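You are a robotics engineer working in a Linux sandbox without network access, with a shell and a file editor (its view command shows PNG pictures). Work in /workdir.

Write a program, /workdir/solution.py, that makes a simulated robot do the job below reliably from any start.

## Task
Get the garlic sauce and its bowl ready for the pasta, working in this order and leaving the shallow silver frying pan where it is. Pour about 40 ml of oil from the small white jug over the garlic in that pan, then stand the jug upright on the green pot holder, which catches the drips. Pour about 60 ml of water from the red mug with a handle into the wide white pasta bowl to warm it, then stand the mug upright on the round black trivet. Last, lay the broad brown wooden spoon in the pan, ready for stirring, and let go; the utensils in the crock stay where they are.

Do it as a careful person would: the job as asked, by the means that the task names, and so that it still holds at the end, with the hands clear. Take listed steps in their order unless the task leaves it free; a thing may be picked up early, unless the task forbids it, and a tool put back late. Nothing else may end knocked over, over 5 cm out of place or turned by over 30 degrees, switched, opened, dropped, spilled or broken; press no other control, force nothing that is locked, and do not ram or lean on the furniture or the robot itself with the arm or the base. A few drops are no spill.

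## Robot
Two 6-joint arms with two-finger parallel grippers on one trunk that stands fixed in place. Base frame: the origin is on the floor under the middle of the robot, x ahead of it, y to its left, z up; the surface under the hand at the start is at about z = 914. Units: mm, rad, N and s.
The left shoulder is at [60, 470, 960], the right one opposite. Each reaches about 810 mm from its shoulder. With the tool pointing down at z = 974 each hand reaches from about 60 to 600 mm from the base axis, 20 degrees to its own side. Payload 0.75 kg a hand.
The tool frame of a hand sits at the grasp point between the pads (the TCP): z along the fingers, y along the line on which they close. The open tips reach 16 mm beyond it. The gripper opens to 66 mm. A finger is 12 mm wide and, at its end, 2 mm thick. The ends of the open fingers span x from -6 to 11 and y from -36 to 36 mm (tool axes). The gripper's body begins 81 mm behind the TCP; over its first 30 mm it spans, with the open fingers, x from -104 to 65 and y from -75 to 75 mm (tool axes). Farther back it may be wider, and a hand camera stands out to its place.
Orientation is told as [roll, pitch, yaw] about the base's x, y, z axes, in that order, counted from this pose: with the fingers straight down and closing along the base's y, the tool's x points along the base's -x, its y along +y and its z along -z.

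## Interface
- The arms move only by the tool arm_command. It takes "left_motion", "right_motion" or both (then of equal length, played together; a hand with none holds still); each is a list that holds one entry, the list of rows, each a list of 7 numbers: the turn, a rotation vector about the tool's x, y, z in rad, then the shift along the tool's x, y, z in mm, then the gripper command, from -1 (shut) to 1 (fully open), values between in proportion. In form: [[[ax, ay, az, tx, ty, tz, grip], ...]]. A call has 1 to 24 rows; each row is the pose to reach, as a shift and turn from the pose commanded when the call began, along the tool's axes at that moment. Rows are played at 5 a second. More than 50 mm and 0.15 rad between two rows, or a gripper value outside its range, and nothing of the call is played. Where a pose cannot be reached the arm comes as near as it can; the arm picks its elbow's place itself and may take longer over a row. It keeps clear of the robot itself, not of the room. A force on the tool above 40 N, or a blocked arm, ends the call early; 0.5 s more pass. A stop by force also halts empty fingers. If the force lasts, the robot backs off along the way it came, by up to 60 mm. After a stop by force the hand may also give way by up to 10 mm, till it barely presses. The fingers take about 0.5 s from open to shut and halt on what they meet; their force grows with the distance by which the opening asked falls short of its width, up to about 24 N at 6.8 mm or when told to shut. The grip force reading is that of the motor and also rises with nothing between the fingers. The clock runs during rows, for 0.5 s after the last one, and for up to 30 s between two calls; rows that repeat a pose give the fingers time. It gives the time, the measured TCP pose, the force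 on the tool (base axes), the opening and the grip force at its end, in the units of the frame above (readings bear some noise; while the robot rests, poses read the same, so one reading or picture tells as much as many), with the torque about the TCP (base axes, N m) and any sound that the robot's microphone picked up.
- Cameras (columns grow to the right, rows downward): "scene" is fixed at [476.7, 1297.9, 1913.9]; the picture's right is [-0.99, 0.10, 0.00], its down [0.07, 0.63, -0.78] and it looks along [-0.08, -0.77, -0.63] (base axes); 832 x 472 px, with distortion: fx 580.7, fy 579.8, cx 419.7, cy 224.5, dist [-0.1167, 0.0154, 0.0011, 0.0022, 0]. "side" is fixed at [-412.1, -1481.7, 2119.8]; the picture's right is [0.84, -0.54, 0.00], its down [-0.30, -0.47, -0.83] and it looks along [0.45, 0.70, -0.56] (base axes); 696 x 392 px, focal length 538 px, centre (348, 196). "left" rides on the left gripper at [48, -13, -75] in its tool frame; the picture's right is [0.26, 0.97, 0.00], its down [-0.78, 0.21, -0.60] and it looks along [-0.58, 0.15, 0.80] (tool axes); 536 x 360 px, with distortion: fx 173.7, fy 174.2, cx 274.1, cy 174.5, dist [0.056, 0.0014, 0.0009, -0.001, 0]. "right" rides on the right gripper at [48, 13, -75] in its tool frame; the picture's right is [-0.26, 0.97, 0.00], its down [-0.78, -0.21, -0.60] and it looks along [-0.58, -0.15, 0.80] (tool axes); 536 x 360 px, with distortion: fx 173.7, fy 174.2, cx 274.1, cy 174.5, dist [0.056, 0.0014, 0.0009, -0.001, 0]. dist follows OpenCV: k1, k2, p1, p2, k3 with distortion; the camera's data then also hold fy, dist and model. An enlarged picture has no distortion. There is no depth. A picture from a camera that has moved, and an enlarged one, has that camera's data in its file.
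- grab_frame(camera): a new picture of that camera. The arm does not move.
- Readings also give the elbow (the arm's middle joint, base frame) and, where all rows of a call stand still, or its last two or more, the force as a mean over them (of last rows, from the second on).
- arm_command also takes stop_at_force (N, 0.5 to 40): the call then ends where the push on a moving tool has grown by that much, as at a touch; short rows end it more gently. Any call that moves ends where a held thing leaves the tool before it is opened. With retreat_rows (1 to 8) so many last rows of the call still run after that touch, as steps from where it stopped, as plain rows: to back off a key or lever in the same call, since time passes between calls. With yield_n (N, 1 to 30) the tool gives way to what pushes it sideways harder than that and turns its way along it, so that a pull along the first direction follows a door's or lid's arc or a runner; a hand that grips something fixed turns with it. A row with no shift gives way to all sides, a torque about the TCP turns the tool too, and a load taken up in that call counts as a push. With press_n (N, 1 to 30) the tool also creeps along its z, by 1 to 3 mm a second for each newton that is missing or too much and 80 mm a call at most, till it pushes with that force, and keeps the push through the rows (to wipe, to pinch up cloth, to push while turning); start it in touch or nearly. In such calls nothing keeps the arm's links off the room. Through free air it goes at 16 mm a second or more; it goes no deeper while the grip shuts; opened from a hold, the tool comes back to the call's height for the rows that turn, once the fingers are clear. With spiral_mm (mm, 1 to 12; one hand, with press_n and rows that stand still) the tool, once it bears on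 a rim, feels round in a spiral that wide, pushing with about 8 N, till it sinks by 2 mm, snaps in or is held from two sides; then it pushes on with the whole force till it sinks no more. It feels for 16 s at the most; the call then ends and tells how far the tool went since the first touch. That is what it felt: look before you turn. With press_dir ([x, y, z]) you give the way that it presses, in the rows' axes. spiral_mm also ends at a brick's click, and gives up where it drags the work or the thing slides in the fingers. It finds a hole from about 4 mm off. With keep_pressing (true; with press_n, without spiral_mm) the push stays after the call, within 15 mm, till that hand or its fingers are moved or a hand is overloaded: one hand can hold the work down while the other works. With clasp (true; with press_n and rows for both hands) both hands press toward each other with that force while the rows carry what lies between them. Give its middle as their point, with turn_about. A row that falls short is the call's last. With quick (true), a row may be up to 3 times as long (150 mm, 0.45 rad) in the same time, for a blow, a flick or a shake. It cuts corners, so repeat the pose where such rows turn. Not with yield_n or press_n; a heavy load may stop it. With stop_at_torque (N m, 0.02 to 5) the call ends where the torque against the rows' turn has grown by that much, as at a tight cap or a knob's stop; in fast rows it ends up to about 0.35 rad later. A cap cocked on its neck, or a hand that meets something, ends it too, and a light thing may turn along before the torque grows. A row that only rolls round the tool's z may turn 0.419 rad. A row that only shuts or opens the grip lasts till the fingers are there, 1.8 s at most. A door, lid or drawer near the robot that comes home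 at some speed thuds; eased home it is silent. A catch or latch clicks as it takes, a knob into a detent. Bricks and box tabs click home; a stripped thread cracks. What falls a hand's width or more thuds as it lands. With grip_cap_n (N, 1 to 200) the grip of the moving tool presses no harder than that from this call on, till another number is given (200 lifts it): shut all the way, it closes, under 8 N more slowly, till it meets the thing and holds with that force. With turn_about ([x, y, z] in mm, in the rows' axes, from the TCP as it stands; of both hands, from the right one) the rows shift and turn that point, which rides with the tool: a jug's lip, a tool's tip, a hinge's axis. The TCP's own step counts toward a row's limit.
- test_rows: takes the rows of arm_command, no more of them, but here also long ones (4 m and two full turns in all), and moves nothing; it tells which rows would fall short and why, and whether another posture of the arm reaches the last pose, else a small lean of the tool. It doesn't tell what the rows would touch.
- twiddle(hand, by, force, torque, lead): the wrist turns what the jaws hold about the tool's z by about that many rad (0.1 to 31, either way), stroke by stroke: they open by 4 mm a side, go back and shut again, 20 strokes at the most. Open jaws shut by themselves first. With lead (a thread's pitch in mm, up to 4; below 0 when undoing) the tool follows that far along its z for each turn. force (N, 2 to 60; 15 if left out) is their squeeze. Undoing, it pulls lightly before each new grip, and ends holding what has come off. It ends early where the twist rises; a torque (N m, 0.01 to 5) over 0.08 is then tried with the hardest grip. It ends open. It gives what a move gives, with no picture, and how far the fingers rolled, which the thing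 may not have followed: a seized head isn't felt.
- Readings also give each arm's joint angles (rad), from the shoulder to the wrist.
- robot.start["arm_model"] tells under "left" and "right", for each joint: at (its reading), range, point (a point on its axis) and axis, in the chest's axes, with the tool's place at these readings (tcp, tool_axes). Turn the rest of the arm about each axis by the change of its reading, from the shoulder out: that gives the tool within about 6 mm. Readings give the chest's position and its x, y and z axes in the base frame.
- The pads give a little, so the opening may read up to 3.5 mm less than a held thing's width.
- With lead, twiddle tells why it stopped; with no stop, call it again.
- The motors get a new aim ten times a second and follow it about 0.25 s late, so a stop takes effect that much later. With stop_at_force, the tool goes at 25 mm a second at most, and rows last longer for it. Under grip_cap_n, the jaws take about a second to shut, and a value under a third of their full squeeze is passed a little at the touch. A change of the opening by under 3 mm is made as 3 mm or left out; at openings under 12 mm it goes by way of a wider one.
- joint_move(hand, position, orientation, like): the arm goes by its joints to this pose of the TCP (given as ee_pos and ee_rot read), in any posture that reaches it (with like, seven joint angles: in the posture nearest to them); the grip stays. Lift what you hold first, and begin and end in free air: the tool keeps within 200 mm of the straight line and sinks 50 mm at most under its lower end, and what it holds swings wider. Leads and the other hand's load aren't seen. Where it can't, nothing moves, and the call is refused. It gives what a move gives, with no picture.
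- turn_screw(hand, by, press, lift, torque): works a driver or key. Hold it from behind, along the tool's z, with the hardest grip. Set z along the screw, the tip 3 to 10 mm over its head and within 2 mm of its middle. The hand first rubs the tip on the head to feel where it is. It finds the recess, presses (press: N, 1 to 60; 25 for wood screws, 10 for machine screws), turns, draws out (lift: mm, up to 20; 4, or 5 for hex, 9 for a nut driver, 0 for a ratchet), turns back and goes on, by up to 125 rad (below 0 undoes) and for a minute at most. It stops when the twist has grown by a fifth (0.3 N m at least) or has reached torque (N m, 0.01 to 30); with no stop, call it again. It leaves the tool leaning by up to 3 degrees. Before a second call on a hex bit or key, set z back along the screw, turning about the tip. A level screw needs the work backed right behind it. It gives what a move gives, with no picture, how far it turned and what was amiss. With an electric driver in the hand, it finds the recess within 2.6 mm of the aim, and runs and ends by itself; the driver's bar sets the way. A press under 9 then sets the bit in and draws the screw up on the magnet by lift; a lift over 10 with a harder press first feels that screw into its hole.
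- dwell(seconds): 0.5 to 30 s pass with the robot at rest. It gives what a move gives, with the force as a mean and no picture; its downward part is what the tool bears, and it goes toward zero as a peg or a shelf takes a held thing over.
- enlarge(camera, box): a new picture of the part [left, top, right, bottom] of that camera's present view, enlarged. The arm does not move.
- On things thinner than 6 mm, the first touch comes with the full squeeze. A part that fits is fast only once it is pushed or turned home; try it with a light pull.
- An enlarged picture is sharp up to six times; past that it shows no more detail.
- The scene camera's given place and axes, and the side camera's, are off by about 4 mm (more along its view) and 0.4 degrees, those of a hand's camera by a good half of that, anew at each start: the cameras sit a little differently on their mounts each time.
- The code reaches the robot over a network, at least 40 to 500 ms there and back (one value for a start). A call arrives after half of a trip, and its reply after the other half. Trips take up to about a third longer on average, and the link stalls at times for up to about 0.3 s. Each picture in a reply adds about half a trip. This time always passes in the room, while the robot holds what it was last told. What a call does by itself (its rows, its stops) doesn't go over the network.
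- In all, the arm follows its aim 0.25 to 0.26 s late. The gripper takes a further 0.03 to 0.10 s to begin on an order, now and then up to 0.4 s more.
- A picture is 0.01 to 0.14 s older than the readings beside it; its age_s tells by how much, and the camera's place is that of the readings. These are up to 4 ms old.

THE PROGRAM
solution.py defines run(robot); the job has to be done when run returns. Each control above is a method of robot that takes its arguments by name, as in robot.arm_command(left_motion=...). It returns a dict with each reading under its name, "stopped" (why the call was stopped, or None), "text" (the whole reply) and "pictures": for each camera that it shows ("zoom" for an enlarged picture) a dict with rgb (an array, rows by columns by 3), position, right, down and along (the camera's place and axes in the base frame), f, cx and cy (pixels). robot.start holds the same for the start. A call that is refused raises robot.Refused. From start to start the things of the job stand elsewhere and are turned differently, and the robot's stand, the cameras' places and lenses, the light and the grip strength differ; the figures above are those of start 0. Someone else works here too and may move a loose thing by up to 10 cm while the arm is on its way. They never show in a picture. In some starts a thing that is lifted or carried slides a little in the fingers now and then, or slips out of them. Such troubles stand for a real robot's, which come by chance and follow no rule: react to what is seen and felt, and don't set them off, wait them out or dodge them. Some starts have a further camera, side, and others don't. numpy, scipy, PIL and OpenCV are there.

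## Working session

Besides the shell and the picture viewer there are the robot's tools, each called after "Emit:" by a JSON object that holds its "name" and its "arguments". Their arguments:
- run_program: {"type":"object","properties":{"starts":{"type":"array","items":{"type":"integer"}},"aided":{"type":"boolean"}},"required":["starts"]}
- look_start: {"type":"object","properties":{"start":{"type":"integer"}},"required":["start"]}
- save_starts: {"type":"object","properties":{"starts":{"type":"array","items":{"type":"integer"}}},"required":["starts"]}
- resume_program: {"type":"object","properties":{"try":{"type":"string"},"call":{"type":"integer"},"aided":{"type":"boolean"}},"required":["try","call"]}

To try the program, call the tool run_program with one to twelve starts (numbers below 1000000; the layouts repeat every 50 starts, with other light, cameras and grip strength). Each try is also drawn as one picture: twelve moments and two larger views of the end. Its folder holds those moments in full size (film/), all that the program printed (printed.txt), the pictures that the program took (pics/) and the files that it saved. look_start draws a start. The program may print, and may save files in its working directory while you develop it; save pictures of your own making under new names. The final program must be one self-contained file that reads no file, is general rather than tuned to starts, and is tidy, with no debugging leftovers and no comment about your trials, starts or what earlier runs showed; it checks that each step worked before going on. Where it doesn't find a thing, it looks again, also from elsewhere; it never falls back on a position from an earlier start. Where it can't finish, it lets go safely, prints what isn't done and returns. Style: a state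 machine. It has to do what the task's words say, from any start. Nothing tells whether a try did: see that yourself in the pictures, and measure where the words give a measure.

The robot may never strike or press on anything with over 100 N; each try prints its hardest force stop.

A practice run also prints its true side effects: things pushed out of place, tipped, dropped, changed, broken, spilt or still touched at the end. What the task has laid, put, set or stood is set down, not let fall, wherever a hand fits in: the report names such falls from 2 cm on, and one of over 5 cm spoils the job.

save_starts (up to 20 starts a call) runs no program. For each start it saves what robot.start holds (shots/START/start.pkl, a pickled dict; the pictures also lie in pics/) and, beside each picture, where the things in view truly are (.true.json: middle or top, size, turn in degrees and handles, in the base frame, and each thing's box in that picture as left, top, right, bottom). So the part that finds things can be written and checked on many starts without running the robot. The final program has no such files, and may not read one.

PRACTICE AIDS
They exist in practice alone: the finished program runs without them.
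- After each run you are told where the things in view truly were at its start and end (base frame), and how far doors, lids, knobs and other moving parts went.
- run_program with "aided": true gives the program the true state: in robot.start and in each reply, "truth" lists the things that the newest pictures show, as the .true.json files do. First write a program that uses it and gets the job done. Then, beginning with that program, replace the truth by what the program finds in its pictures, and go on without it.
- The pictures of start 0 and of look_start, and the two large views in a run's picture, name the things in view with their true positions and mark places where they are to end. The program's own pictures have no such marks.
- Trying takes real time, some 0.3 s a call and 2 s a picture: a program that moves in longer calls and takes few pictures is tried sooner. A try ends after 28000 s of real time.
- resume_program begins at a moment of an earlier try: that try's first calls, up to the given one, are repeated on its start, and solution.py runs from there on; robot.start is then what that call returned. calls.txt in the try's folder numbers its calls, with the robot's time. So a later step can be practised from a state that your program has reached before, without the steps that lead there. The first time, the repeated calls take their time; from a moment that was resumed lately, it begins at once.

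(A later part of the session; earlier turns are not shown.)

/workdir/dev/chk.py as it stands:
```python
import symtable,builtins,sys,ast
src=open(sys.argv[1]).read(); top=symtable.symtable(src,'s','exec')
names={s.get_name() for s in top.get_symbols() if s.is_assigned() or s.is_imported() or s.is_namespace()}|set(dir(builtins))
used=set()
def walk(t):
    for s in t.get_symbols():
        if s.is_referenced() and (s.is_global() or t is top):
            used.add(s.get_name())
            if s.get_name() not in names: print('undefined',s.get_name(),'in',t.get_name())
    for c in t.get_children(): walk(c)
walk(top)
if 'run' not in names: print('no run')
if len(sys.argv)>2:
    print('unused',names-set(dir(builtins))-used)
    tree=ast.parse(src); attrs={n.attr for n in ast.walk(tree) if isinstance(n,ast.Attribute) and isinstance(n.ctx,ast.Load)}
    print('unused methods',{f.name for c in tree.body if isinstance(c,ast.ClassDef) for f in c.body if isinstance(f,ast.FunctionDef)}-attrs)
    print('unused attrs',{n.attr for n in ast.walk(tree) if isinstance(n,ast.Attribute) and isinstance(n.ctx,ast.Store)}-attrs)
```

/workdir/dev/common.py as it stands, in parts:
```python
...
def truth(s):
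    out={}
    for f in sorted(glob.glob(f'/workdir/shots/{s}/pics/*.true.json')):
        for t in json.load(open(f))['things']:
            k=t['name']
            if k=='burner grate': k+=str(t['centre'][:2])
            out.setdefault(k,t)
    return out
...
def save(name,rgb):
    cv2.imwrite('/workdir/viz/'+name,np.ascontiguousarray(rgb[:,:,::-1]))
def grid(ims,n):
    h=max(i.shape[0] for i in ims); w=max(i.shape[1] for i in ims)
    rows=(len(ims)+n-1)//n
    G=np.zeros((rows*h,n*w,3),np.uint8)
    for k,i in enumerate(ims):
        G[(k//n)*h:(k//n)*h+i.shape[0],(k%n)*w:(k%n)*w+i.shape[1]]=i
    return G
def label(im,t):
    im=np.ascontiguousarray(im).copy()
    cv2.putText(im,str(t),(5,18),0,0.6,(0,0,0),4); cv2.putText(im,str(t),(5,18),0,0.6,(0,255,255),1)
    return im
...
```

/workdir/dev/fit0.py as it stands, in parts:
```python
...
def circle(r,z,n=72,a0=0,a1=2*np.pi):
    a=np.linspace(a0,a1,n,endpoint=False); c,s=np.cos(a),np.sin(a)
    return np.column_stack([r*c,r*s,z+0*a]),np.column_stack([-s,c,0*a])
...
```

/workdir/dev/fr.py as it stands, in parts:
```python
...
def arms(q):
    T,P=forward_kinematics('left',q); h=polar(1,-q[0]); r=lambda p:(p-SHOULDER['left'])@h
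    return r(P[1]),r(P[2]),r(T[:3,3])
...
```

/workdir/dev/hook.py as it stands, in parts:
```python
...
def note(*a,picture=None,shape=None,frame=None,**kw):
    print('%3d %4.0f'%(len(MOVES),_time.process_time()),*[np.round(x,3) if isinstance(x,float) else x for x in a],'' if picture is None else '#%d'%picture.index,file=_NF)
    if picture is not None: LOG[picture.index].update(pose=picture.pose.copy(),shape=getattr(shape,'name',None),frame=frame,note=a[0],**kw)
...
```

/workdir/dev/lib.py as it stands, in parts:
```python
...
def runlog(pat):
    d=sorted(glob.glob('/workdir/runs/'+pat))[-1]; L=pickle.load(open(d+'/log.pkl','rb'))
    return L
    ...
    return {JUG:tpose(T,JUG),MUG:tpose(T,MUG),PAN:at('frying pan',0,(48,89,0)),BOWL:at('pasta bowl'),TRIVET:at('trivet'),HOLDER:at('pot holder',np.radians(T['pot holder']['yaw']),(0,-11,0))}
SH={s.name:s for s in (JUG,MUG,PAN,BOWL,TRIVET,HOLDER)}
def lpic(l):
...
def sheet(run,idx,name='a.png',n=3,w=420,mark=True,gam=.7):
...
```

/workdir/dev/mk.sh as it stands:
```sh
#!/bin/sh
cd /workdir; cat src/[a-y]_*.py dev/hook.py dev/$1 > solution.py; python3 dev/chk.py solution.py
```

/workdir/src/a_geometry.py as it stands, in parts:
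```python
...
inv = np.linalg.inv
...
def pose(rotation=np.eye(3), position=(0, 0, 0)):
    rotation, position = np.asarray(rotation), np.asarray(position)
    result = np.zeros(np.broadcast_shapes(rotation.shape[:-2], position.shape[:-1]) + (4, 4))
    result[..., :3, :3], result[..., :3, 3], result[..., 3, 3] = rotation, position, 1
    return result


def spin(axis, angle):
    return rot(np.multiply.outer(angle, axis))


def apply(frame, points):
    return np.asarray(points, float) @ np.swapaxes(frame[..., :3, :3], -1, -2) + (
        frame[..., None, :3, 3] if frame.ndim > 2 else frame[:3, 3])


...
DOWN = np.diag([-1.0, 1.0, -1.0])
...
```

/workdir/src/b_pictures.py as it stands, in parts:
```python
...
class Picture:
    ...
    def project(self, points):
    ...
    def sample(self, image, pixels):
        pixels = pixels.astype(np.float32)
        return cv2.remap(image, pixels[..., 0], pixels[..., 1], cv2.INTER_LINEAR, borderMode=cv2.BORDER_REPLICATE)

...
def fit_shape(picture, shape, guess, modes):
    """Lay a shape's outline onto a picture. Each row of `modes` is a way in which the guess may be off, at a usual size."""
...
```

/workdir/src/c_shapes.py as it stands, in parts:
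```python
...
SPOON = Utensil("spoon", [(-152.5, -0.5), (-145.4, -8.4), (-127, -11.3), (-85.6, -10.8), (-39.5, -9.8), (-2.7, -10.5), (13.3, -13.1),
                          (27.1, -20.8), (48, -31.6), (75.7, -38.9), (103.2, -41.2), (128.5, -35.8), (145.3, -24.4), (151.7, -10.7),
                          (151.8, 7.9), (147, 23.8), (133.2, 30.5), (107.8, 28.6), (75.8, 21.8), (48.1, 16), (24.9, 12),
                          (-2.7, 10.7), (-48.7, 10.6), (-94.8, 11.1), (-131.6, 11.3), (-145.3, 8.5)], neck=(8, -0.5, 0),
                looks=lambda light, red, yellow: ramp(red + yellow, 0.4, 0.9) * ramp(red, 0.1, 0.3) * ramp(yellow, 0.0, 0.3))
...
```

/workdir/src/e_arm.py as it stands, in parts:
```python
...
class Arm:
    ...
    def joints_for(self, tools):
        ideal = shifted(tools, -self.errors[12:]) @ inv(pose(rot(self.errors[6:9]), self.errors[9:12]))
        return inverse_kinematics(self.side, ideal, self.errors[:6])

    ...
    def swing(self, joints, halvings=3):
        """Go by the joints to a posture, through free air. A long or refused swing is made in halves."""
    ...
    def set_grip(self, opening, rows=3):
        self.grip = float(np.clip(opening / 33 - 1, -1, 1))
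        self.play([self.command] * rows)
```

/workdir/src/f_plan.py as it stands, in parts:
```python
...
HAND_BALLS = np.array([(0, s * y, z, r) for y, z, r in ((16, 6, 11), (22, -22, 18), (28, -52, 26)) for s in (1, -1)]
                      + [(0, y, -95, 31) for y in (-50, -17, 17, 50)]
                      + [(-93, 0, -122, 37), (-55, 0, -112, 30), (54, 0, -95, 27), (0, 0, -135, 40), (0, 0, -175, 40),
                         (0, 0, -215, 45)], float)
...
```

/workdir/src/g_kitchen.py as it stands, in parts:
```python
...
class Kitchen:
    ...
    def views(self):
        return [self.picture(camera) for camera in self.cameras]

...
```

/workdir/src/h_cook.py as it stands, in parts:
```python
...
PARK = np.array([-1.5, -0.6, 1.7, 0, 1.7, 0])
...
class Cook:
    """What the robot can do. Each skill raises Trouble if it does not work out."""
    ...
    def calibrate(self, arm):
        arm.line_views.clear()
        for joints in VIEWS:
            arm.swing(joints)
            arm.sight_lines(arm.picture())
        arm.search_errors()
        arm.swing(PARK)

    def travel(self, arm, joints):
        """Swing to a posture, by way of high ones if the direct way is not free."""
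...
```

```bash
cd /workdir/dev; export OMP_NUM_THREADS=1; python3 - <<'EOF'
from lib import *
SH['spoon']=SPOON
L=runlog('031_start3'); sheet(L,[18,19,20,21,24,25,27,31,37],n=3,w=480,gam=.6)
for i in (20,21,24,25,27,37): print(i,[(t['centre'],t['yaw'],t.get('tilt')) for t in L[i]['truth'] if 'spoon' in t['name']], L[i]['frame'][:3,3])
EOF
sed -i 's/for s in (JUG,MUG,PAN,BOWL,TRIVET,HOLDER)}/for s in (JUG,MUG,PAN,BOWL,TRIVET,HOLDER,SPOON)}/' lib.py
```

```text
20 [([588.0, -494.0, 943.0], -90.0, 21), ([711.0, -348.0, 930.0], -1.0, 0)] [ 583.9  -490.59  943.16]
21 [([587.0, -494.0, 942.0], -89.0, 18), ([711.0, -348.0, 930.0], -1.0, 0)] [ 583.19 -491.7   941.4 ]
24 [([586.0, -494.0, 942.0], -89.0, 18), ([711.0, -348.0, 930.0], -1.0, 0)] [ 581.75 -493.27  941.29]
25 [([562.0, -494.0, 981.0], -85.0, 54), ([711.0, -348.0, 930.0], -1.0, 0)] [ 563.   -492.17  978.2 ]
27 [([548.0, -501.0, 1021.0], -85.0, 54), ([711.0, -348.0, 930.0], -1.0, 0)] [ 546.28 -500.42 1021.98]
37 [([548.0, -501.0, 1024.0], -85.0, 53), ([711.0, -348.0, 930.0], -1.0, 0)] [ 551.56 -489.77 1010.21]
```

View /workdir/viz/a.png

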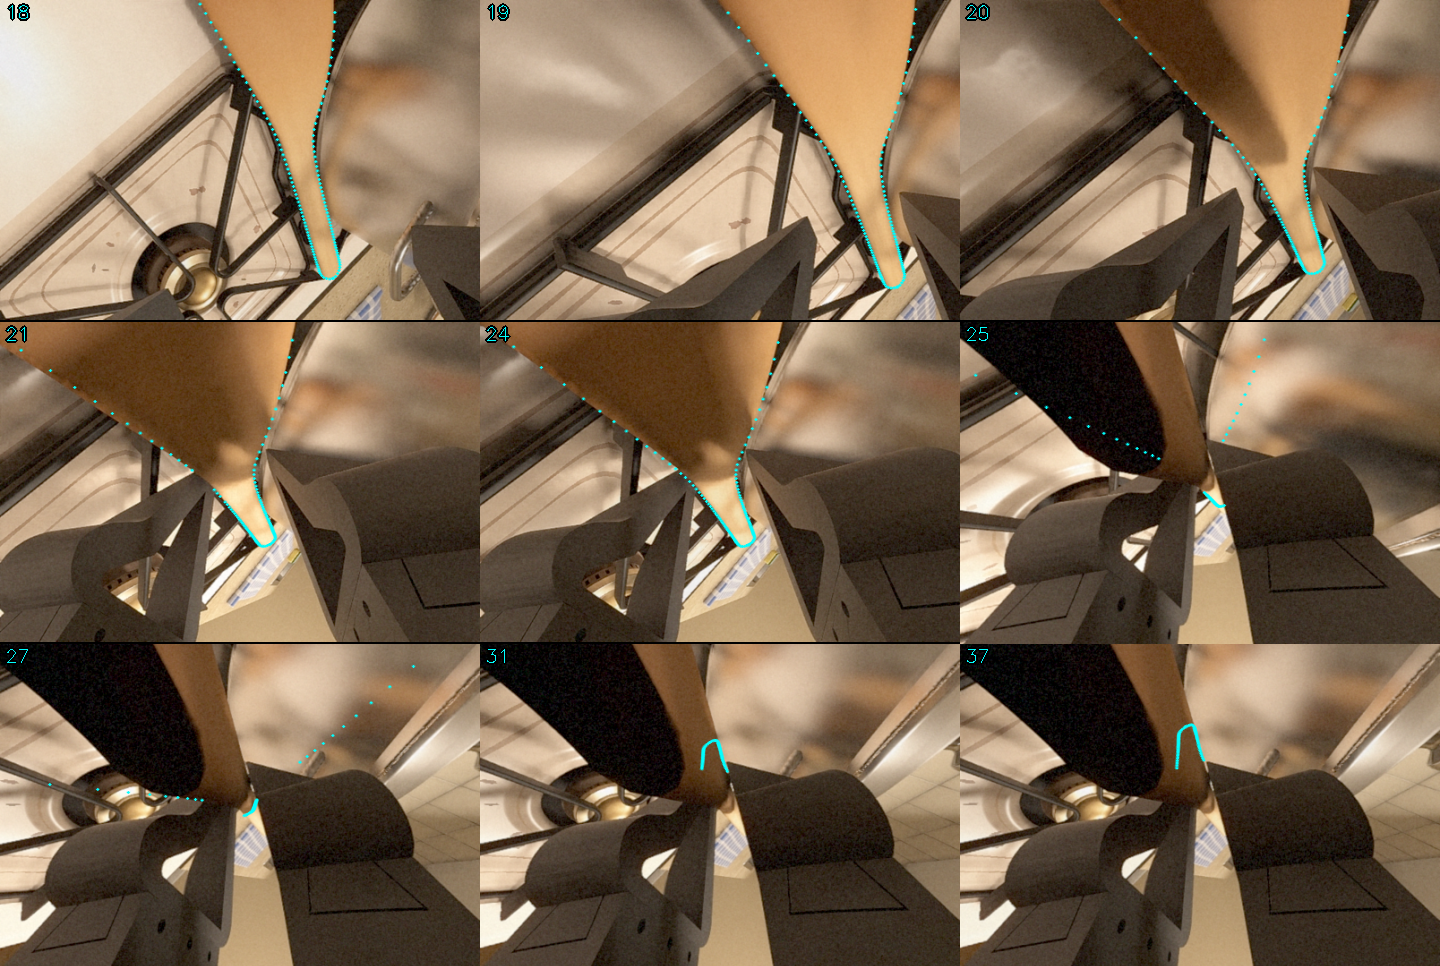

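```bash
cd /workdir; cat > dev/e17.py <<'EOF'
def run2(robot):
    c=Cook(robot); c.arms['right'].swing(PARK); a=c.arms['left']; c.calibrate(a); v=c.kitchen.views()[0]
    for op,turn in ((33,np.pi/2),(66,np.pi/2),(33,0)):
        T=pose(spin(Z,turn-.1)@spin(X if turn==0 else Y,.68 if turn==0 else -.68)@DOWN,[440,560,1130]) if 0 else pose(spin(Z,-.1)@spin(X,.66)@spin(Z,turn)@DOWN,[440,560,1120])
        c.travel(a,a.joints_for(T)[0]); a.set_grip(op)
        p=v.closer(apply(a.tool,[[x,y,z] for x in (-110,110) for y in(-90,90) for z in (20,-190)])); note('hand',picture=p,frame=a.tool)
EOF
dev/mk.sh e17.py
```

```text
(no output)
```

Emit:
{"name": "run_program", "arguments": {"starts": [3], "aided": true}}

```text
start 3: the program ran to its end; ended at 36 s after 25 calls; force stops 0; side effects: none; picture: runs/032_start3/film.png
truly, at the start (base frame, mm): milk jug middle [357.0, 157.0, 964.0], turned -165.0 degrees; frying pan middle [429.0, -192.0, 978.0], turned -118.0 degrees; pot holder middle [410.0, 330.0, 920.0], turned -90.0 degrees; mug middle [535.0, 180.0, 961.0], turned -178.0 degrees; pasta bowl middle [408.0, 608.0, 936.0], turned -95.0 degrees; trivet middle [610.0, 330.0, 923.0], turned -90.0 degrees; wooden spoon middle [588.0, -494.0, 943.0], turned -90.0 degrees; burner grate middle [472.0, -538.0, 922.0], turned -90.0 degrees; front right burner knob middle [303.0, -519.0, 838.0], turned to 0.0 degrees (shut 0.0, open 165.0); back right burner knob middle [303.0, -619.0, 838.0], turned to 0.0 degrees (shut 0.0, open 165.0); oven knob middle [303.0, -317.0, 838.0], turned to 0.0 degrees (shut 0.0, open 265.0); stock pot lid middle [699.0, -538.0, 1094.0], turned 0.0 degrees; back left burner knob middle [303.0, -15.0, 838.0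], turned to 0.0 degrees (shut 0.0, open 165.0); stock pot middle [699.0, -538.0, 1003.0], turned 0.0 degrees
truly, at the end (base frame, mm): milk jug middle [357.0, 157.0, 964.0], turned -165.0 degrees; frying pan middle [429.0, -192.0, 978.0], turned -118.0 degrees; pot holder middle [410.0, 330.0, 920.0], turned -90.0 degrees; mug middle [535.0, 180.0, 961.0], turned -178.0 degrees; pasta bowl middle [408.0, 608.0, 936.0], turned -95.0 degrees; trivet middle [610.0, 330.0, 923.0], turned -90.0 degrees; wooden spoon middle [588.0, -494.0, 943.0], turned -90.0 degrees; chopping board middle [697.0, 660.0, 920.0], turned -87.0 degrees; garlic bulb middle [745.0, 650.0, 952.0], turned -90.0 degrees; lemon middle [710.0, 760.0, 954.0], turned -60.0 degrees; fettuccine nest middle [753.0, 425.0, 937.0], turned 10.0 degrees; blue plate middle [800.0, 425.0, 922.0], turned -90.0 degrees; fettuccine nest middle [823.0, 466.0, 937.0], turned -40.0 degrees
truly, parts that move: front right burner knob turns from 0 (shut) to 165 (open) degrees: 0 at the start, 0 to 0 on the way, 0 at the end; back right burner knob turns from 0 (shut) to 165 (open) degrees: 0 at the start, 0 to 0 on the way, 0 at the end; oven knob turns from 0 (shut) to 265 (open) degrees: 0 at the start, 0 to 0 on the way, 0 at the end; back left burner knob turns from 0 (shut) to 165 (open) degrees: 0 at the start, 0 to 0 on the way, 0 at the end
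```

```bash
cd /workdir/dev; export OMP_NUM_THREADS=1; cat > t29.py <<'EOF'
from lib import *
L=runlog('032_start3'); ims=[]
for l in [l for l in L if l.get('note')=='hand']:
    p=lpic(l); T=l['frame']; ax=1 if abs(T[0,1])>.7 else 0; k=2
    u,w=np.meshgrid(np.arange(-130,100,1/k),np.arange(-200,30,1/k)); G=np.zeros(u.shape+(3,)); G[...,ax]=u; G[...,2]=w
    im=p.sample((255*(p.rgb/255.)**.5).astype(np.uint8),p.project(apply(T,G)))
    for b in HAND_BALLS: cv2.circle(im,(int((b[ax]+130)*k),int((b[2]+200)*k)),int(b[3]*k),(0,255,255),1)
    for x in range(-100,100,50): cv2.line(im,((x+130)*k,0),((x+130)*k,20),(255,0,0),1)
    for z in range(-150,1,50): cv2.line(im,(0,(z+200)*k),(20,(z+200)*k),(255,0,0),1)
    ims.append(im); print(apply(inv(T),p.eye))
save('a.png',grid(ims,3))
EOF
python3 t29.py
```

```text
[-725.6   105.48 -663.47]
[-726.25  105.33 -662.64]
[ 101.1   726.91 -662.09]
```

View /workdir/viz/a.png

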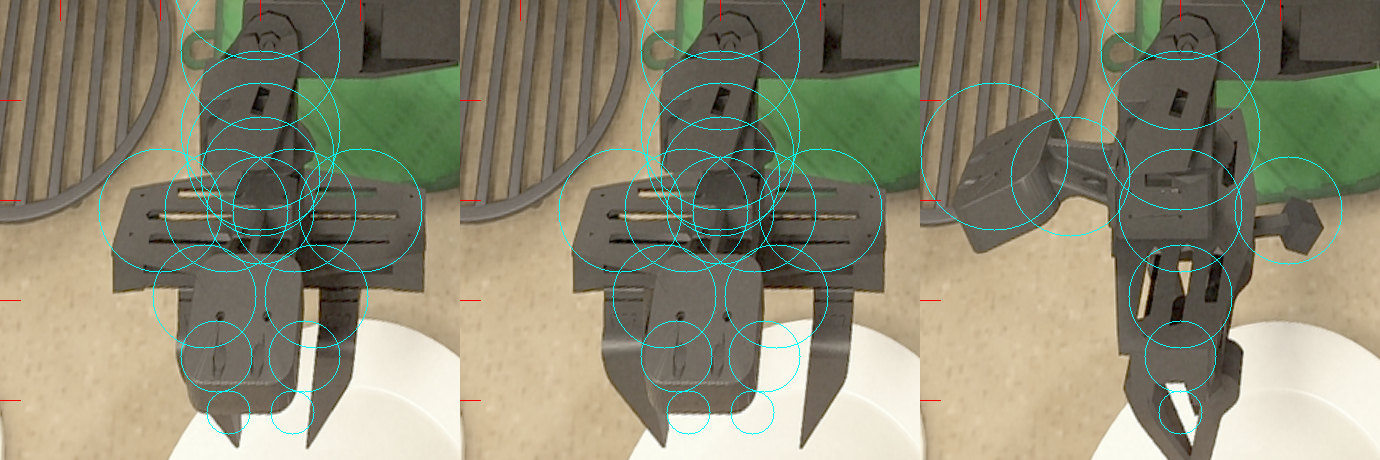

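```bash
cd /workdir/dev; export OMP_NUM_THREADS=1; cat > t30.py <<'EOF'
from lib import *
L=runlog('030_start3'); ims=[]
F0=pose(spin(Y,-np.radians(21))@spin(Z,np.pi/2),[588,-494,943])
pics=[lpic(L[i]) for i in (14,17,26)]
for p in pics:
    f=fit_shape(p,SPOON,F0,np.diag([.01,.01,.01,4,4,4])).pose; p.pose=F0@inv(f)@p.pose
k=3.2; gy,gx=np.meshgrid(np.arange(-540,-400,1/k),np.arange(625,545,-1/k))
for z in (922,926,930,934,938,942,946,950,954):
    G=np.stack([gx,gy,0*gx+z],-1)
    im=np.dstack([p.sample((255*(p.rgb.mean(2)/255.)**.6).astype(np.uint8),p.project(G)) for p in pics])
    for x in range(560,621,20): cv2.line(im,(0,int((625-x)*k)),(12,int((625-x)*k)),(255,255,0),2)
    for y in range(-534,-400,20): cv2.line(im,(int((y+540)*k),245),(int((y+540)*k),256),(255,255,0) if y!=-494 else (255,0,0),2)
    ims.append(label(im,z))
save('a.png',grid(ims,3))
print(truth(3).get('stock pot'))
EOF
python3 t30.py
```

```text
{'name': 'stock pot', 'centre': [699.0, -538.0, 1003.0], 'size': [278.0, 218.0, 137.0], 'yaw': 0.0, 'tilt': 0, 'foot_top_z': [934.0, 1071.0], 'handles': [[834.0, -538.0, 1041.0], [564.0, -538.0, 1041.0]]}
```

View /workdir/viz/a.png

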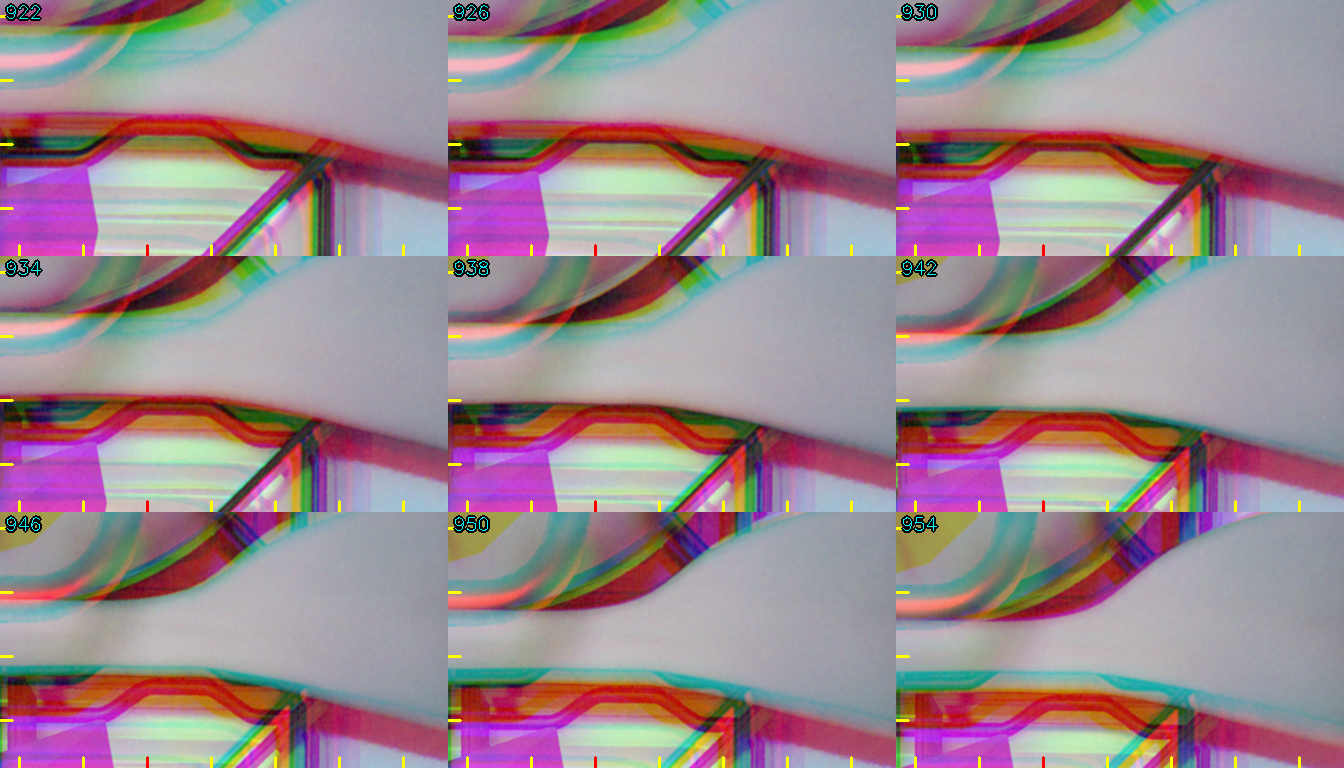

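```bash
cd /workdir; ls; ls src dev; wc src/*; cat src/a_geometry.py src/b_pictures.py
```

```text
dev
pics
runs
shots
solution.py
src
src_029
start0
viz
dev:
chk.py
circ.py
common.py
e1.py
e10.py
e11.py
e12.py
e13.py
e14.py
e14a.py
e15.py
e16.py
e17.py
e2.py
e3.py
e4.py
e5.py
e6.py
e7.py
e8.py
e9.py
fit0.py
fr.py
herr.pkl
herr.py
herr2.py
hook.py
jugfit.pkl
jugviews.pkl
lev.py
lib.py
lib0.py
manh.py
mk.sh
none.py
o0.pkl
o0.txt
o1.pkl
o1.txt
refine.py
refine2.py
shape.py
shape2.py
sum6.sh
t1.py
t10.py
t11.py
t12.py
t13.py
t14.py
t15.py
t16.py
t17.py
t18.py
t19.py
t2.py
t20.py
t21.py
t22.py
t23.py
t24.py
t25.py
t26.py
t27.py
t28.py
t29.py
t3.py
t30.py
t4.py
t4b.py
t5.py
t6.py
t7.py
t8.py
t9.py
tmp_012_start1.pkl
tmp_013_start9.pkl
tmp_014_start1.pkl
tmp_014_start14.pkl
tmp_014_start9.pkl
views.pkl

src:
a_geometry.py
b_pictures.py
c_shapes.py
d_search.py
e_arm.py
f_plan.py
g_kitchen.py
h_cook.py
i_program.py
  169   846  6297 src/a_geometry.py
  210  1342 11095 src/b_pictures.py
  190  1353 11274 src/c_shapes.py
  166  1027  8463 src/d_search.py
  217  1161 10812 src/e_arm.py
  278  2262 16725 src/f_plan.py
  116   735  6495 src/g_kitchen.py
  202  1124 10304 src/h_cook.py
  250  1110 10711 src/i_program.py
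 1798 10960 92176 total
"""Oil over the garlic, water into the pasta bowl, wooden spoon into the pan.

Lengths are in mm, angles in rad, volumes in ml. A pose is a 4 x 4 matrix in the base frame.
"""
from collections import Counter, namedtuple
from contextlib import suppress
from copy import copy
from dataclasses import dataclass
from enum import Enum, auto
from functools import cache, cached_property
from itertools import product

import cv2
import numpy as np
from scipy.interpolate import CubicSpline, PchipInterpolator
from scipy.optimize import least_squares
from scipy.spatial.transform import Rotation

COUNTER = 914.0
X, Y, Z = np.eye(3)
inv = np.linalg.inv
norm = np.linalg.norm


class Trouble(Exception):
    """A step did not work and has to be done again."""


# ---------------------------------------------------------------- geometry

def rot(vector):
    vector = np.asarray(vector, float)
    return Rotation.from_rotvec(vector.reshape(-1, 3)).as_matrix().reshape(vector.shape + (3,))


def rotvec(matrix):
    return Rotation.from_matrix(matrix).as_rotvec()


def pose(rotation=np.eye(3), position=(0, 0, 0)):
    rotation, position = np.asarray(rotation), np.asarray(position)
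    result = np.zeros(np.broadcast_shapes(rotation.shape[:-2], position.shape[:-1]) + (4, 4))
    result[..., :3, :3], result[..., :3, 3], result[..., 3, 3] = rotation, position, 1
    return result


def spin(axis, angle):
    return rot(np.multiply.outer(angle, axis))


def apply(frame, points):
    return np.asarray(points, float) @ np.swapaxes(frame[..., :3, :3], -1, -2) + (
        frame[..., None, :3, 3] if frame.ndim > 2 else frame[:3, 3])


def shifted(frame, step):
    return pose(frame[..., :3, :3], frame[..., :3, 3] + step)


def turned(frame, vector, pivot):
    rotation = rot(vector)
    return pose(rotation @ frame[:3, :3], pivot + rotation @ (frame[:3, 3] - pivot))


def difference(a, b):
    """The turn and the shift, in base axes, that lead from pose a to pose b."""
    return np.r_[rotvec(b[:3, :3] @ a[:3, :3].T), b[:3, 3] - a[:3, 3]]


def nudged(frame, twist):
    return pose(rot(twist[:3]) @ frame[:3, :3], frame[:3, 3] + twist[3:])


def between(a, b, mm, rad):
    """Evenly spaced poses after a, up to b."""
    twist = difference(a, b)
    count = int(max(norm(twist[:3]) / rad, norm(twist[3:]) / mm)) + 1
    steps = np.outer(np.arange(1, count + 1) / count, twist)
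    return pose(rot(steps[:, :3]) @ a[:3, :3], a[:3, 3] + steps[:, 3:])


def unit(vectors):
    return vectors / (norm(vectors, axis=-1, keepdims=True) + 1e-12)


def wrap(angle):
    return (angle + np.pi) % (2 * np.pi) - np.pi


def bearing(vector):
    return np.arctan2(vector[..., 1], vector[..., 0])


def polar(radius, angle, height=0.0):
    return np.stack(np.broadcast_arrays(radius * np.cos(angle), radius * np.sin(angle), height), -1)


def ramp(value, zero, one):
    return np.clip((value - zero) / (one - zero), 0, 1)


def around(count):
    return np.linspace(-np.pi, np.pi, count, endpoint=False)


def apart(a, b):
    """The level distance between two poses."""
    return norm((a - b)[..., :2, 3], axis=-1)


def tilt_of(frame):
    return np.arccos(np.clip(frame[2, 2], -1, 1))


def upright(frame, height=None):
    return pose(spin(Z, bearing(frame[:3, 0])), frame[:3, 3] if height is None else [*frame[:2, 3], height])


# ---------------------------------------------------------------- kinematics

SHOULDER = {"left": np.array([60.0, 470.0, 960.0]), "right": np.array([60.0, -470.0, 960.0])}
MIRROR = {"left": -1, "right": 1}
UPPER_ARM, FOREARM, HAND_LENGTH, ELBOW_BEND = 305.9, 300.0, 199.7, 0.196
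JOINT_MIN = np.array([-3.054, -1.815, 0.035, -3.054, -1.8326, -3.054])
JOINT_MAX = np.array([3.054, 1.2217, 3.107, 3.054, 2.199, 3.054])
DOWN = np.diag([-1.0, 1.0, -1.0])


def inverse_kinematics(side, tools, offsets):
    """The joint readings for each tool pose, elbow up and wrist bent forward, and how many rad they have to spare."""
    reach = tools[..., :3, 3] - HAND_LENGTH * tools[..., :3, 2] - SHOULDER[side]
    distance = norm(reach, axis=-1)
    cosine = (distance ** 2 - UPPER_ARM ** 2 - FOREARM ** 2) / (2 * UPPER_ARM * FOREARM)
    elbow, waist, mirror = np.arccos(np.clip(cosine, -1, 1)), bearing(reach), MIRROR[side]
    lift = np.arccos(reach[..., 2] / distance) - np.arctan2(FOREARM * np.sin(elbow), UPPER_ARM + FOREARM * np.cos(elbow))
    wrist = np.swapaxes(spin(Z, waist) @ spin(Y, lift + elbow), -1, -2) @ tools[..., :3, :3]
    bend = np.arccos(np.clip(wrist[..., 2, 2], -1, 1))
    joints = np.stack([mirror * waist, lift - ELBOW_BEND, elbow + ELBOW_BEND, mirror * bearing(wrist[..., :2, 2]), bend,
                       mirror * np.arctan2(wrist[..., 2, 1], -wrist[..., 2, 0])], -1) - offsets
    slack = np.minimum(joints - JOINT_MIN, JOINT_MAX - joints).min(-1)
    stretch = np.where(cosine < 1, elbow - offsets[2], 1 - cosine)
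    return joints, np.minimum(slack, np.minimum(stretch - 0.1, bend - 0.1))


def forward_kinematics(side, joints):
    """The tool pose, and the places of shoulder, elbow and wrist."""
    q, mirror = np.moveaxis(joints, -1, 0), MIRROR[side]
    waist = spin(Z, mirror * q[0])
    forearm = waist @ spin(Y, q[1] + q[2])
    hand = forearm @ spin(Z, mirror * q[3]) @ spin(Y, q[4]) @ spin(Z, mirror * q[5])
    elbow = SHOULDER[side] + UPPER_ARM * (waist @ spin(Y, q[1] + ELBOW_BEND))[..., 2]
    wrist = elbow + FOREARM * forearm[..., 2]
    return pose(hand, wrist + HAND_LENGTH * hand[..., 2]), np.stack(np.broadcast_arrays(SHOULDER[side], elbow, wrist), -2)


# Sections of a finger, with a margin: z, half its width, and the distances of its inner and outer face from the pad.
FINGER = np.array([(-72, 28, 7, 34), (-56, 26, 5.5, 34), (-44, 27.5, 5, 34), (-36, 23.5, 4.5, 25), (16, 9.5, -0.5, 9)])


def behind_fingers(points, eye, gap):
    """Which points the fingers cover for the hand's camera; all in tool axes."""
    depths = np.arange(-72, 16.1, 2)
    width, inner, outer = (np.interp(depths, FINGER[:, 0], sizes) for sizes in FINGER.T[1:])
    rays = (points - eye)[..., None, :]
    share = (depths - eye[2]) / np.maximum(rays[..., 2], 1e-3)
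    x, y = abs(eye[0] + share * rays[..., 0]), abs(eye[1] + share * rays[..., 1]) - gap / 2
    return ((share < 1.05) & (x < width) & (y > inner) & (y < outer)).any(-1)


# ---------------------------------------------------------------- pictures

ANY, RED = 0, 1    # kinds of edge: any change of colour, or red on the inner side
Outline = namedtuple("Outline", "points tangents outward kinds")
Fit = namedtuple("Fit", "pose support")


def joined(outlines):
    return Outline(*(np.concatenate(parts) for parts in zip(*outlines)))


def outline_of(points, tangents, outward, kind=ANY, keep=None):
    parts = (points, unit(tangents), np.broadcast_to(outward, points.shape), np.full(len(points), kind))
    return Outline(*(part if keep is None else part[keep] for part in parts))


def moved(outline, frame):
    rotation = frame[:3, :3].T
    return Outline(apply(frame, outline.points), outline.tangents @ rotation, outline.outward @ rotation, outline.kinds)


class Picture:
    """A picture with its camera model.

    `hidden` tells which points the robot's own body covers, and `closer` takes an enlarged picture around some points.
    """
    DIRECTIONS = 16

    def __init__(self, data):
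        self.rgb = np.asarray(data["rgb"], np.uint8)
        self.size = np.array(self.rgb.shape[1::-1])
        self.focal = np.array([data["f"], data.get("fy") or data["f"]], float)
        self.centre = np.array([data["cx"], data["cy"]], float)
        self.distortion = np.array(data["dist"] if data.get("dist") is not None else np.zeros(5), float)
        self.pose = pose(np.column_stack([data["right"], data["down"], data["along"]]), data["position"])
        self.hidden = lambda points: np.zeros(points.shape[:-1], bool)
        self.closer, self._edge_maps = None, {}

    @property
    def eye(self):
        return self.pose[:3, 3]

    def project(self, points):
        local = (points - self.eye) @ self.pose[:3, :3]
        x, y = np.moveaxis(np.clip(local[..., :2] / np.maximum(local[..., 2:], 1.0), -2, 2), -1, 0)
        k1, k2, p1, p2, k3 = self.distortion
        square = x * x + y * y
        gain = 1 + square * (k1 + square * (k2 + square * k3))
        return self.centre + self.focal * np.stack([x * gain + 2 * p1 * x * y + p2 * (square + 2 * x * x),
                                                    y * gain + 2 * p2 * x * y + p1 * (square + 2 * y * y)], -1)

    def shows(self, points):
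        pixels = self.project(points)
        return ((pixels > 3) & (pixels < self.size - 4)).all(-1) & ~self.hidden(points)

    def cover(self, clouds):
        """Hide all that lies behind the hull of one of these clouds of points."""
        mask = np.zeros(self.size[::-1], np.uint8)
        for cloud in clouds:
            cv2.fillConvexPoly(mask, cv2.convexHull(self.project(cloud).astype(np.int32)), 1)
        self.hidden = lambda points: self.lookup(mask, self.project(points)) > 0

    def lookup(self, image, pixels):
        index = np.clip(np.round(pixels).astype(int), 0, self.size - 1)
        return image[index[..., 1], index[..., 0]]

    def sample(self, image, pixels):
        pixels = pixels.astype(np.float32)
        return cv2.remap(image, pixels[..., 0], pixels[..., 1], cv2.INTER_LINEAR, borderMode=cv2.BORDER_REPLICATE)

    @cached_property
    def colour(self):
        """Log brightness, redness and yellowness: their steps hardly depend on the light."""
        logs = np.log(cv2.GaussianBlur(self.rgb.astype(np.float32), (0, 0), 0.8 if self.distortion.any() else 1.2) + 12)
        return np.dstack([logs.mean(2), 2.5 * (logs[..., 0] - logs[..., 1]), 2.5 * (logs[..., 1] - logs[..., 2])])

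    def edge_map(self, slack):
        """Strength (0 to 1) of the edges within `slack` pixels, by kind and direction."""
        if not self._edge_maps:
            across, down = (cv2.Sobel(self.colour, cv2.CV_32F, k, 1 - k) / 8 for k in (1, 0))
            half = self.DIRECTIONS // 2
            slopes = [across * np.float32(np.cos(a)) + down * np.float32(np.sin(a)) for a in around(self.DIRECTIONS)[:half]]
            sizes = [cv2.sqrt(cv2.transform(s * s, np.ones((1, 3), np.float32))) for s in slopes]
            plain = [(sizes[k] - 2 * sizes[k - half // 2]) / (sizes[k] + 0.03) for k in range(half)]
            red = [(sign * slopes[k][..., 1] - 2 * abs(slopes[k - half // 2][..., 1])) / (abs(slopes[k][..., 1]) + 0.1)
                   for sign in (-1, 1) for k in range(half)]
            self._edge_maps[0] = (255 * np.clip(plain + plain + red, 0, 1)).astype(np.uint8)
        if slack not in self._edge_maps:
            kernel = cv2.getStructuringElement(cv2.MORPH_ELLIPSE, (slack // 2 * 2 + 1,) * 2)
            self._edge_maps[slack] = np.array([cv2.GaussianBlur(cv2.dilate(layer, kernel), (0, 0), slack / 2)
                                               for layer in self._edge_maps[0]])
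        return self._edge_maps[slack]

    def normals(self, outline):
        """Where an outline lies in the picture, and its outward normals there."""
        pixels = self.project(outline.points)
        along = unit(self.project(outline.points + 0.3 * outline.tangents) - pixels)
        normals = along[:, ::-1] * [1, -1]
        outward = self.project(outline.points + 0.3 * outline.outward) - pixels
        return pixels, normals * np.where((normals * outward).sum(1) < 0, -1, 1)[:, None]

    def edge_strength(self, pixels, normals, kinds, slack):
        direction = np.round((bearing(normals) + np.pi) / (2 * np.pi) * self.DIRECTIONS).astype(int) % self.DIRECTIONS
        index = np.clip(np.round(pixels).astype(int), 0, self.size - 1)
        return self.edge_map(slack)[kinds * self.DIRECTIONS + direction, index[..., 1], index[..., 0]] / 255

    def nearest_edges(self, pixels, normals, kinds, span):
        """The offset along each normal to the best edge within `span` pixels, and its weight."""
        offsets = np.arange(-span - 0.5, span + 0.6, 0.5)
        slopes = 2 * np.gradient(self.sample(self.colour, pixels[:, None] + normals[:, None] * offsets[:, None]), axis=1)
        strength = np.where(kinds[:, None] == RED, np.maximum(-slopes[..., 1], 0) / 2, norm(slopes, axis=2))
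        rows = np.arange(len(pixels))
        best = np.clip((strength * np.exp(-0.7 * (offsets / span) ** 2)).argmax(1), 1, len(offsets) - 2)
        before, peak, after = (strength[rows, best + k] for k in (-1, 0, 1))
        refinement = np.clip((before - after) / (2 * (before - 2 * peak + after) - 1e-9), -1, 1)
        return offsets[best] + refinement / 2, np.minimum(peak / 0.04, 1) * (peak >= np.maximum(before, after))


def visible_outline(picture, shape, frame):
    outline = moved(shape.outline(apply(inv(frame), picture.eye)), frame)
    shown = picture.shows(outline.points)
    return Outline(*(part[shown] for part in outline))


def linearised(picture, shape, frame, modes):
    """A shape's edges in a picture, and how they move with each mode: a turn about its middle, with a shift."""
    outline = visible_outline(picture, shape, frame)
    if len(outline.points) < 20:
        return None
    pixels, normals = picture.normals(outline)
    motions = [np.cross(mode[:3], outline.points - apply(frame, shape.middle)) + mode[3:] for mode in modes]
    slopes = np.stack([(picture.project(outline.points + 1e-3 * m) - pixels) / 1e-3 for m in motions], -1)
    return pixels, normals, outline.kinds, slopes


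def fit_shape(picture, shape, guess, modes):
    """Lay a shape's outline onto a picture. Each row of `modes` is a way in which the guess may be off, at a usual size."""
    amounts, random = np.zeros(len(modes)), np.random.default_rng(0)

    def placed():
        twist = amounts @ modes
        return shifted(turned(guess, twist[:3], apply(guess, shape.middle)), twist[3:])

    for slack in (16, 8, 4, 2):
        edges = linearised(picture, shape, placed(), modes)
        if edges is None:
            return Fit(guess, 0.0)
        pixels, normals, kinds, slopes = edges
        leverage = norm(slopes, axis=1).mean(0)
        if slack > 2 and leverage.max() < slack * (1.5 if slack > 8 else 1):
            continue
        width = np.minimum(1, 2.5 * slack / leverage) if amounts.any() else 1
        trials = np.vstack([0 * amounts, random.normal(size=(2500, len(modes))) * width])
        for _ in range(5):
            strength = picture.edge_strength(pixels + np.einsum("nij,kj->kni", slopes, trials), normals, kinds, slack)
            best = trials[np.argsort(0.002 * ((amounts + trials) ** 2).sum(1) - strength.mean(1))[:25]]
            trials = np.vstack([best, np.repeat(best, 20, 0) + random.normal(size=(500, len(modes))) * best.std(0) * 0.5])
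        amounts = amounts + best[0]
    for span in (4, 3, 2, 2):
        edges = linearised(picture, shape, placed(), modes)
        if edges is None:
            return Fit(guess, 0.0)
        pixels, normals, kinds, slopes = edges
        offsets, weights = picture.nearest_edges(pixels, normals, kinds, span)
        slopes, step = np.einsum("ni,nij->nj", normals, slopes), 0 * amounts
        for _ in range(6):
            trust = weights / (1 + ((offsets - slopes @ step) / (0.35 * span)) ** 2) ** 2
            step = np.linalg.solve((slopes.T * trust) @ slopes + 4 * np.eye(len(modes)), (slopes.T * trust) @ offsets - 4 * amounts)
        amounts = amounts + step
    return Fit(placed(), picture.edge_strength(pixels + normals * (slopes @ step)[:, None], normals, kinds, 1).mean())


def straight_lines(picture):
    """The straight edges in a picture: the rays to their ends, in camera axes, and their lengths."""
    grid = np.stack(np.meshgrid(*(np.arange(0, n, 0.5) for n in picture.size)), -1)

    def rays(pixels):
        return np.insert((pixels - picture.centre) / picture.focal, 2, 1, axis=-1)

    grey = (255 * (picture.rgb.mean(2) / 255) ** 0.6).astype(np.uint8)
    straightened = picture.sample(grey, picture.project(apply(picture.pose, 2000 * rays(grid))))
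    found = cv2.createLineSegmentDetector(cv2.LSD_REFINE_STD, 0.6, 0.7, 1.0).detect(straightened)[0]
    ends = np.zeros((0, 2, 2)) if found is None else found.reshape(-1, 2, 2) / 2
    lengths = norm(ends[:, 0] - ends[:, 1], axis=1)
    keep = (lengths > 10) & picture.shows(apply(picture.pose, 2000 * rays(ends.mean(1))))
    return unit(rays(ends[keep])), lengths[keep]


def line_errors(lines, orientations):
    """For each camera orientation, the angle by which each line misses the nearest of the room's three directions."""
    normals, middles = (unit(v) @ np.swapaxes(orientations, -1, -2) for v in (np.cross(lines[:, 0], lines[:, 1]), lines.sum(1)))
    errors = normals / np.sqrt(np.maximum(1 - middles ** 2, 0.04))
    return np.take_along_axis(errors, abs(errors).argmin(-1)[..., None], -1)[..., 0]


def line_spread(lengths):
    return np.hypot(0.006, 1.2 / lengths ** 1.5)


def fixed_camera_turn(picture):
    """The small turn that makes the room's edges run along its three directions."""
    lines, lengths = straight_lines(picture)

    def residuals(scaled):
        misses = 2 * line_errors(lines, rot(0.007 * scaled) @ picture.pose[:3, :3]) / line_spread(lengths)
        return np.r_[0.7 * misses / np.sqrt(1 + misses ** 2 / 2), scaled]

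    return 0.007 * least_squares(residuals, np.zeros(3)).x
```

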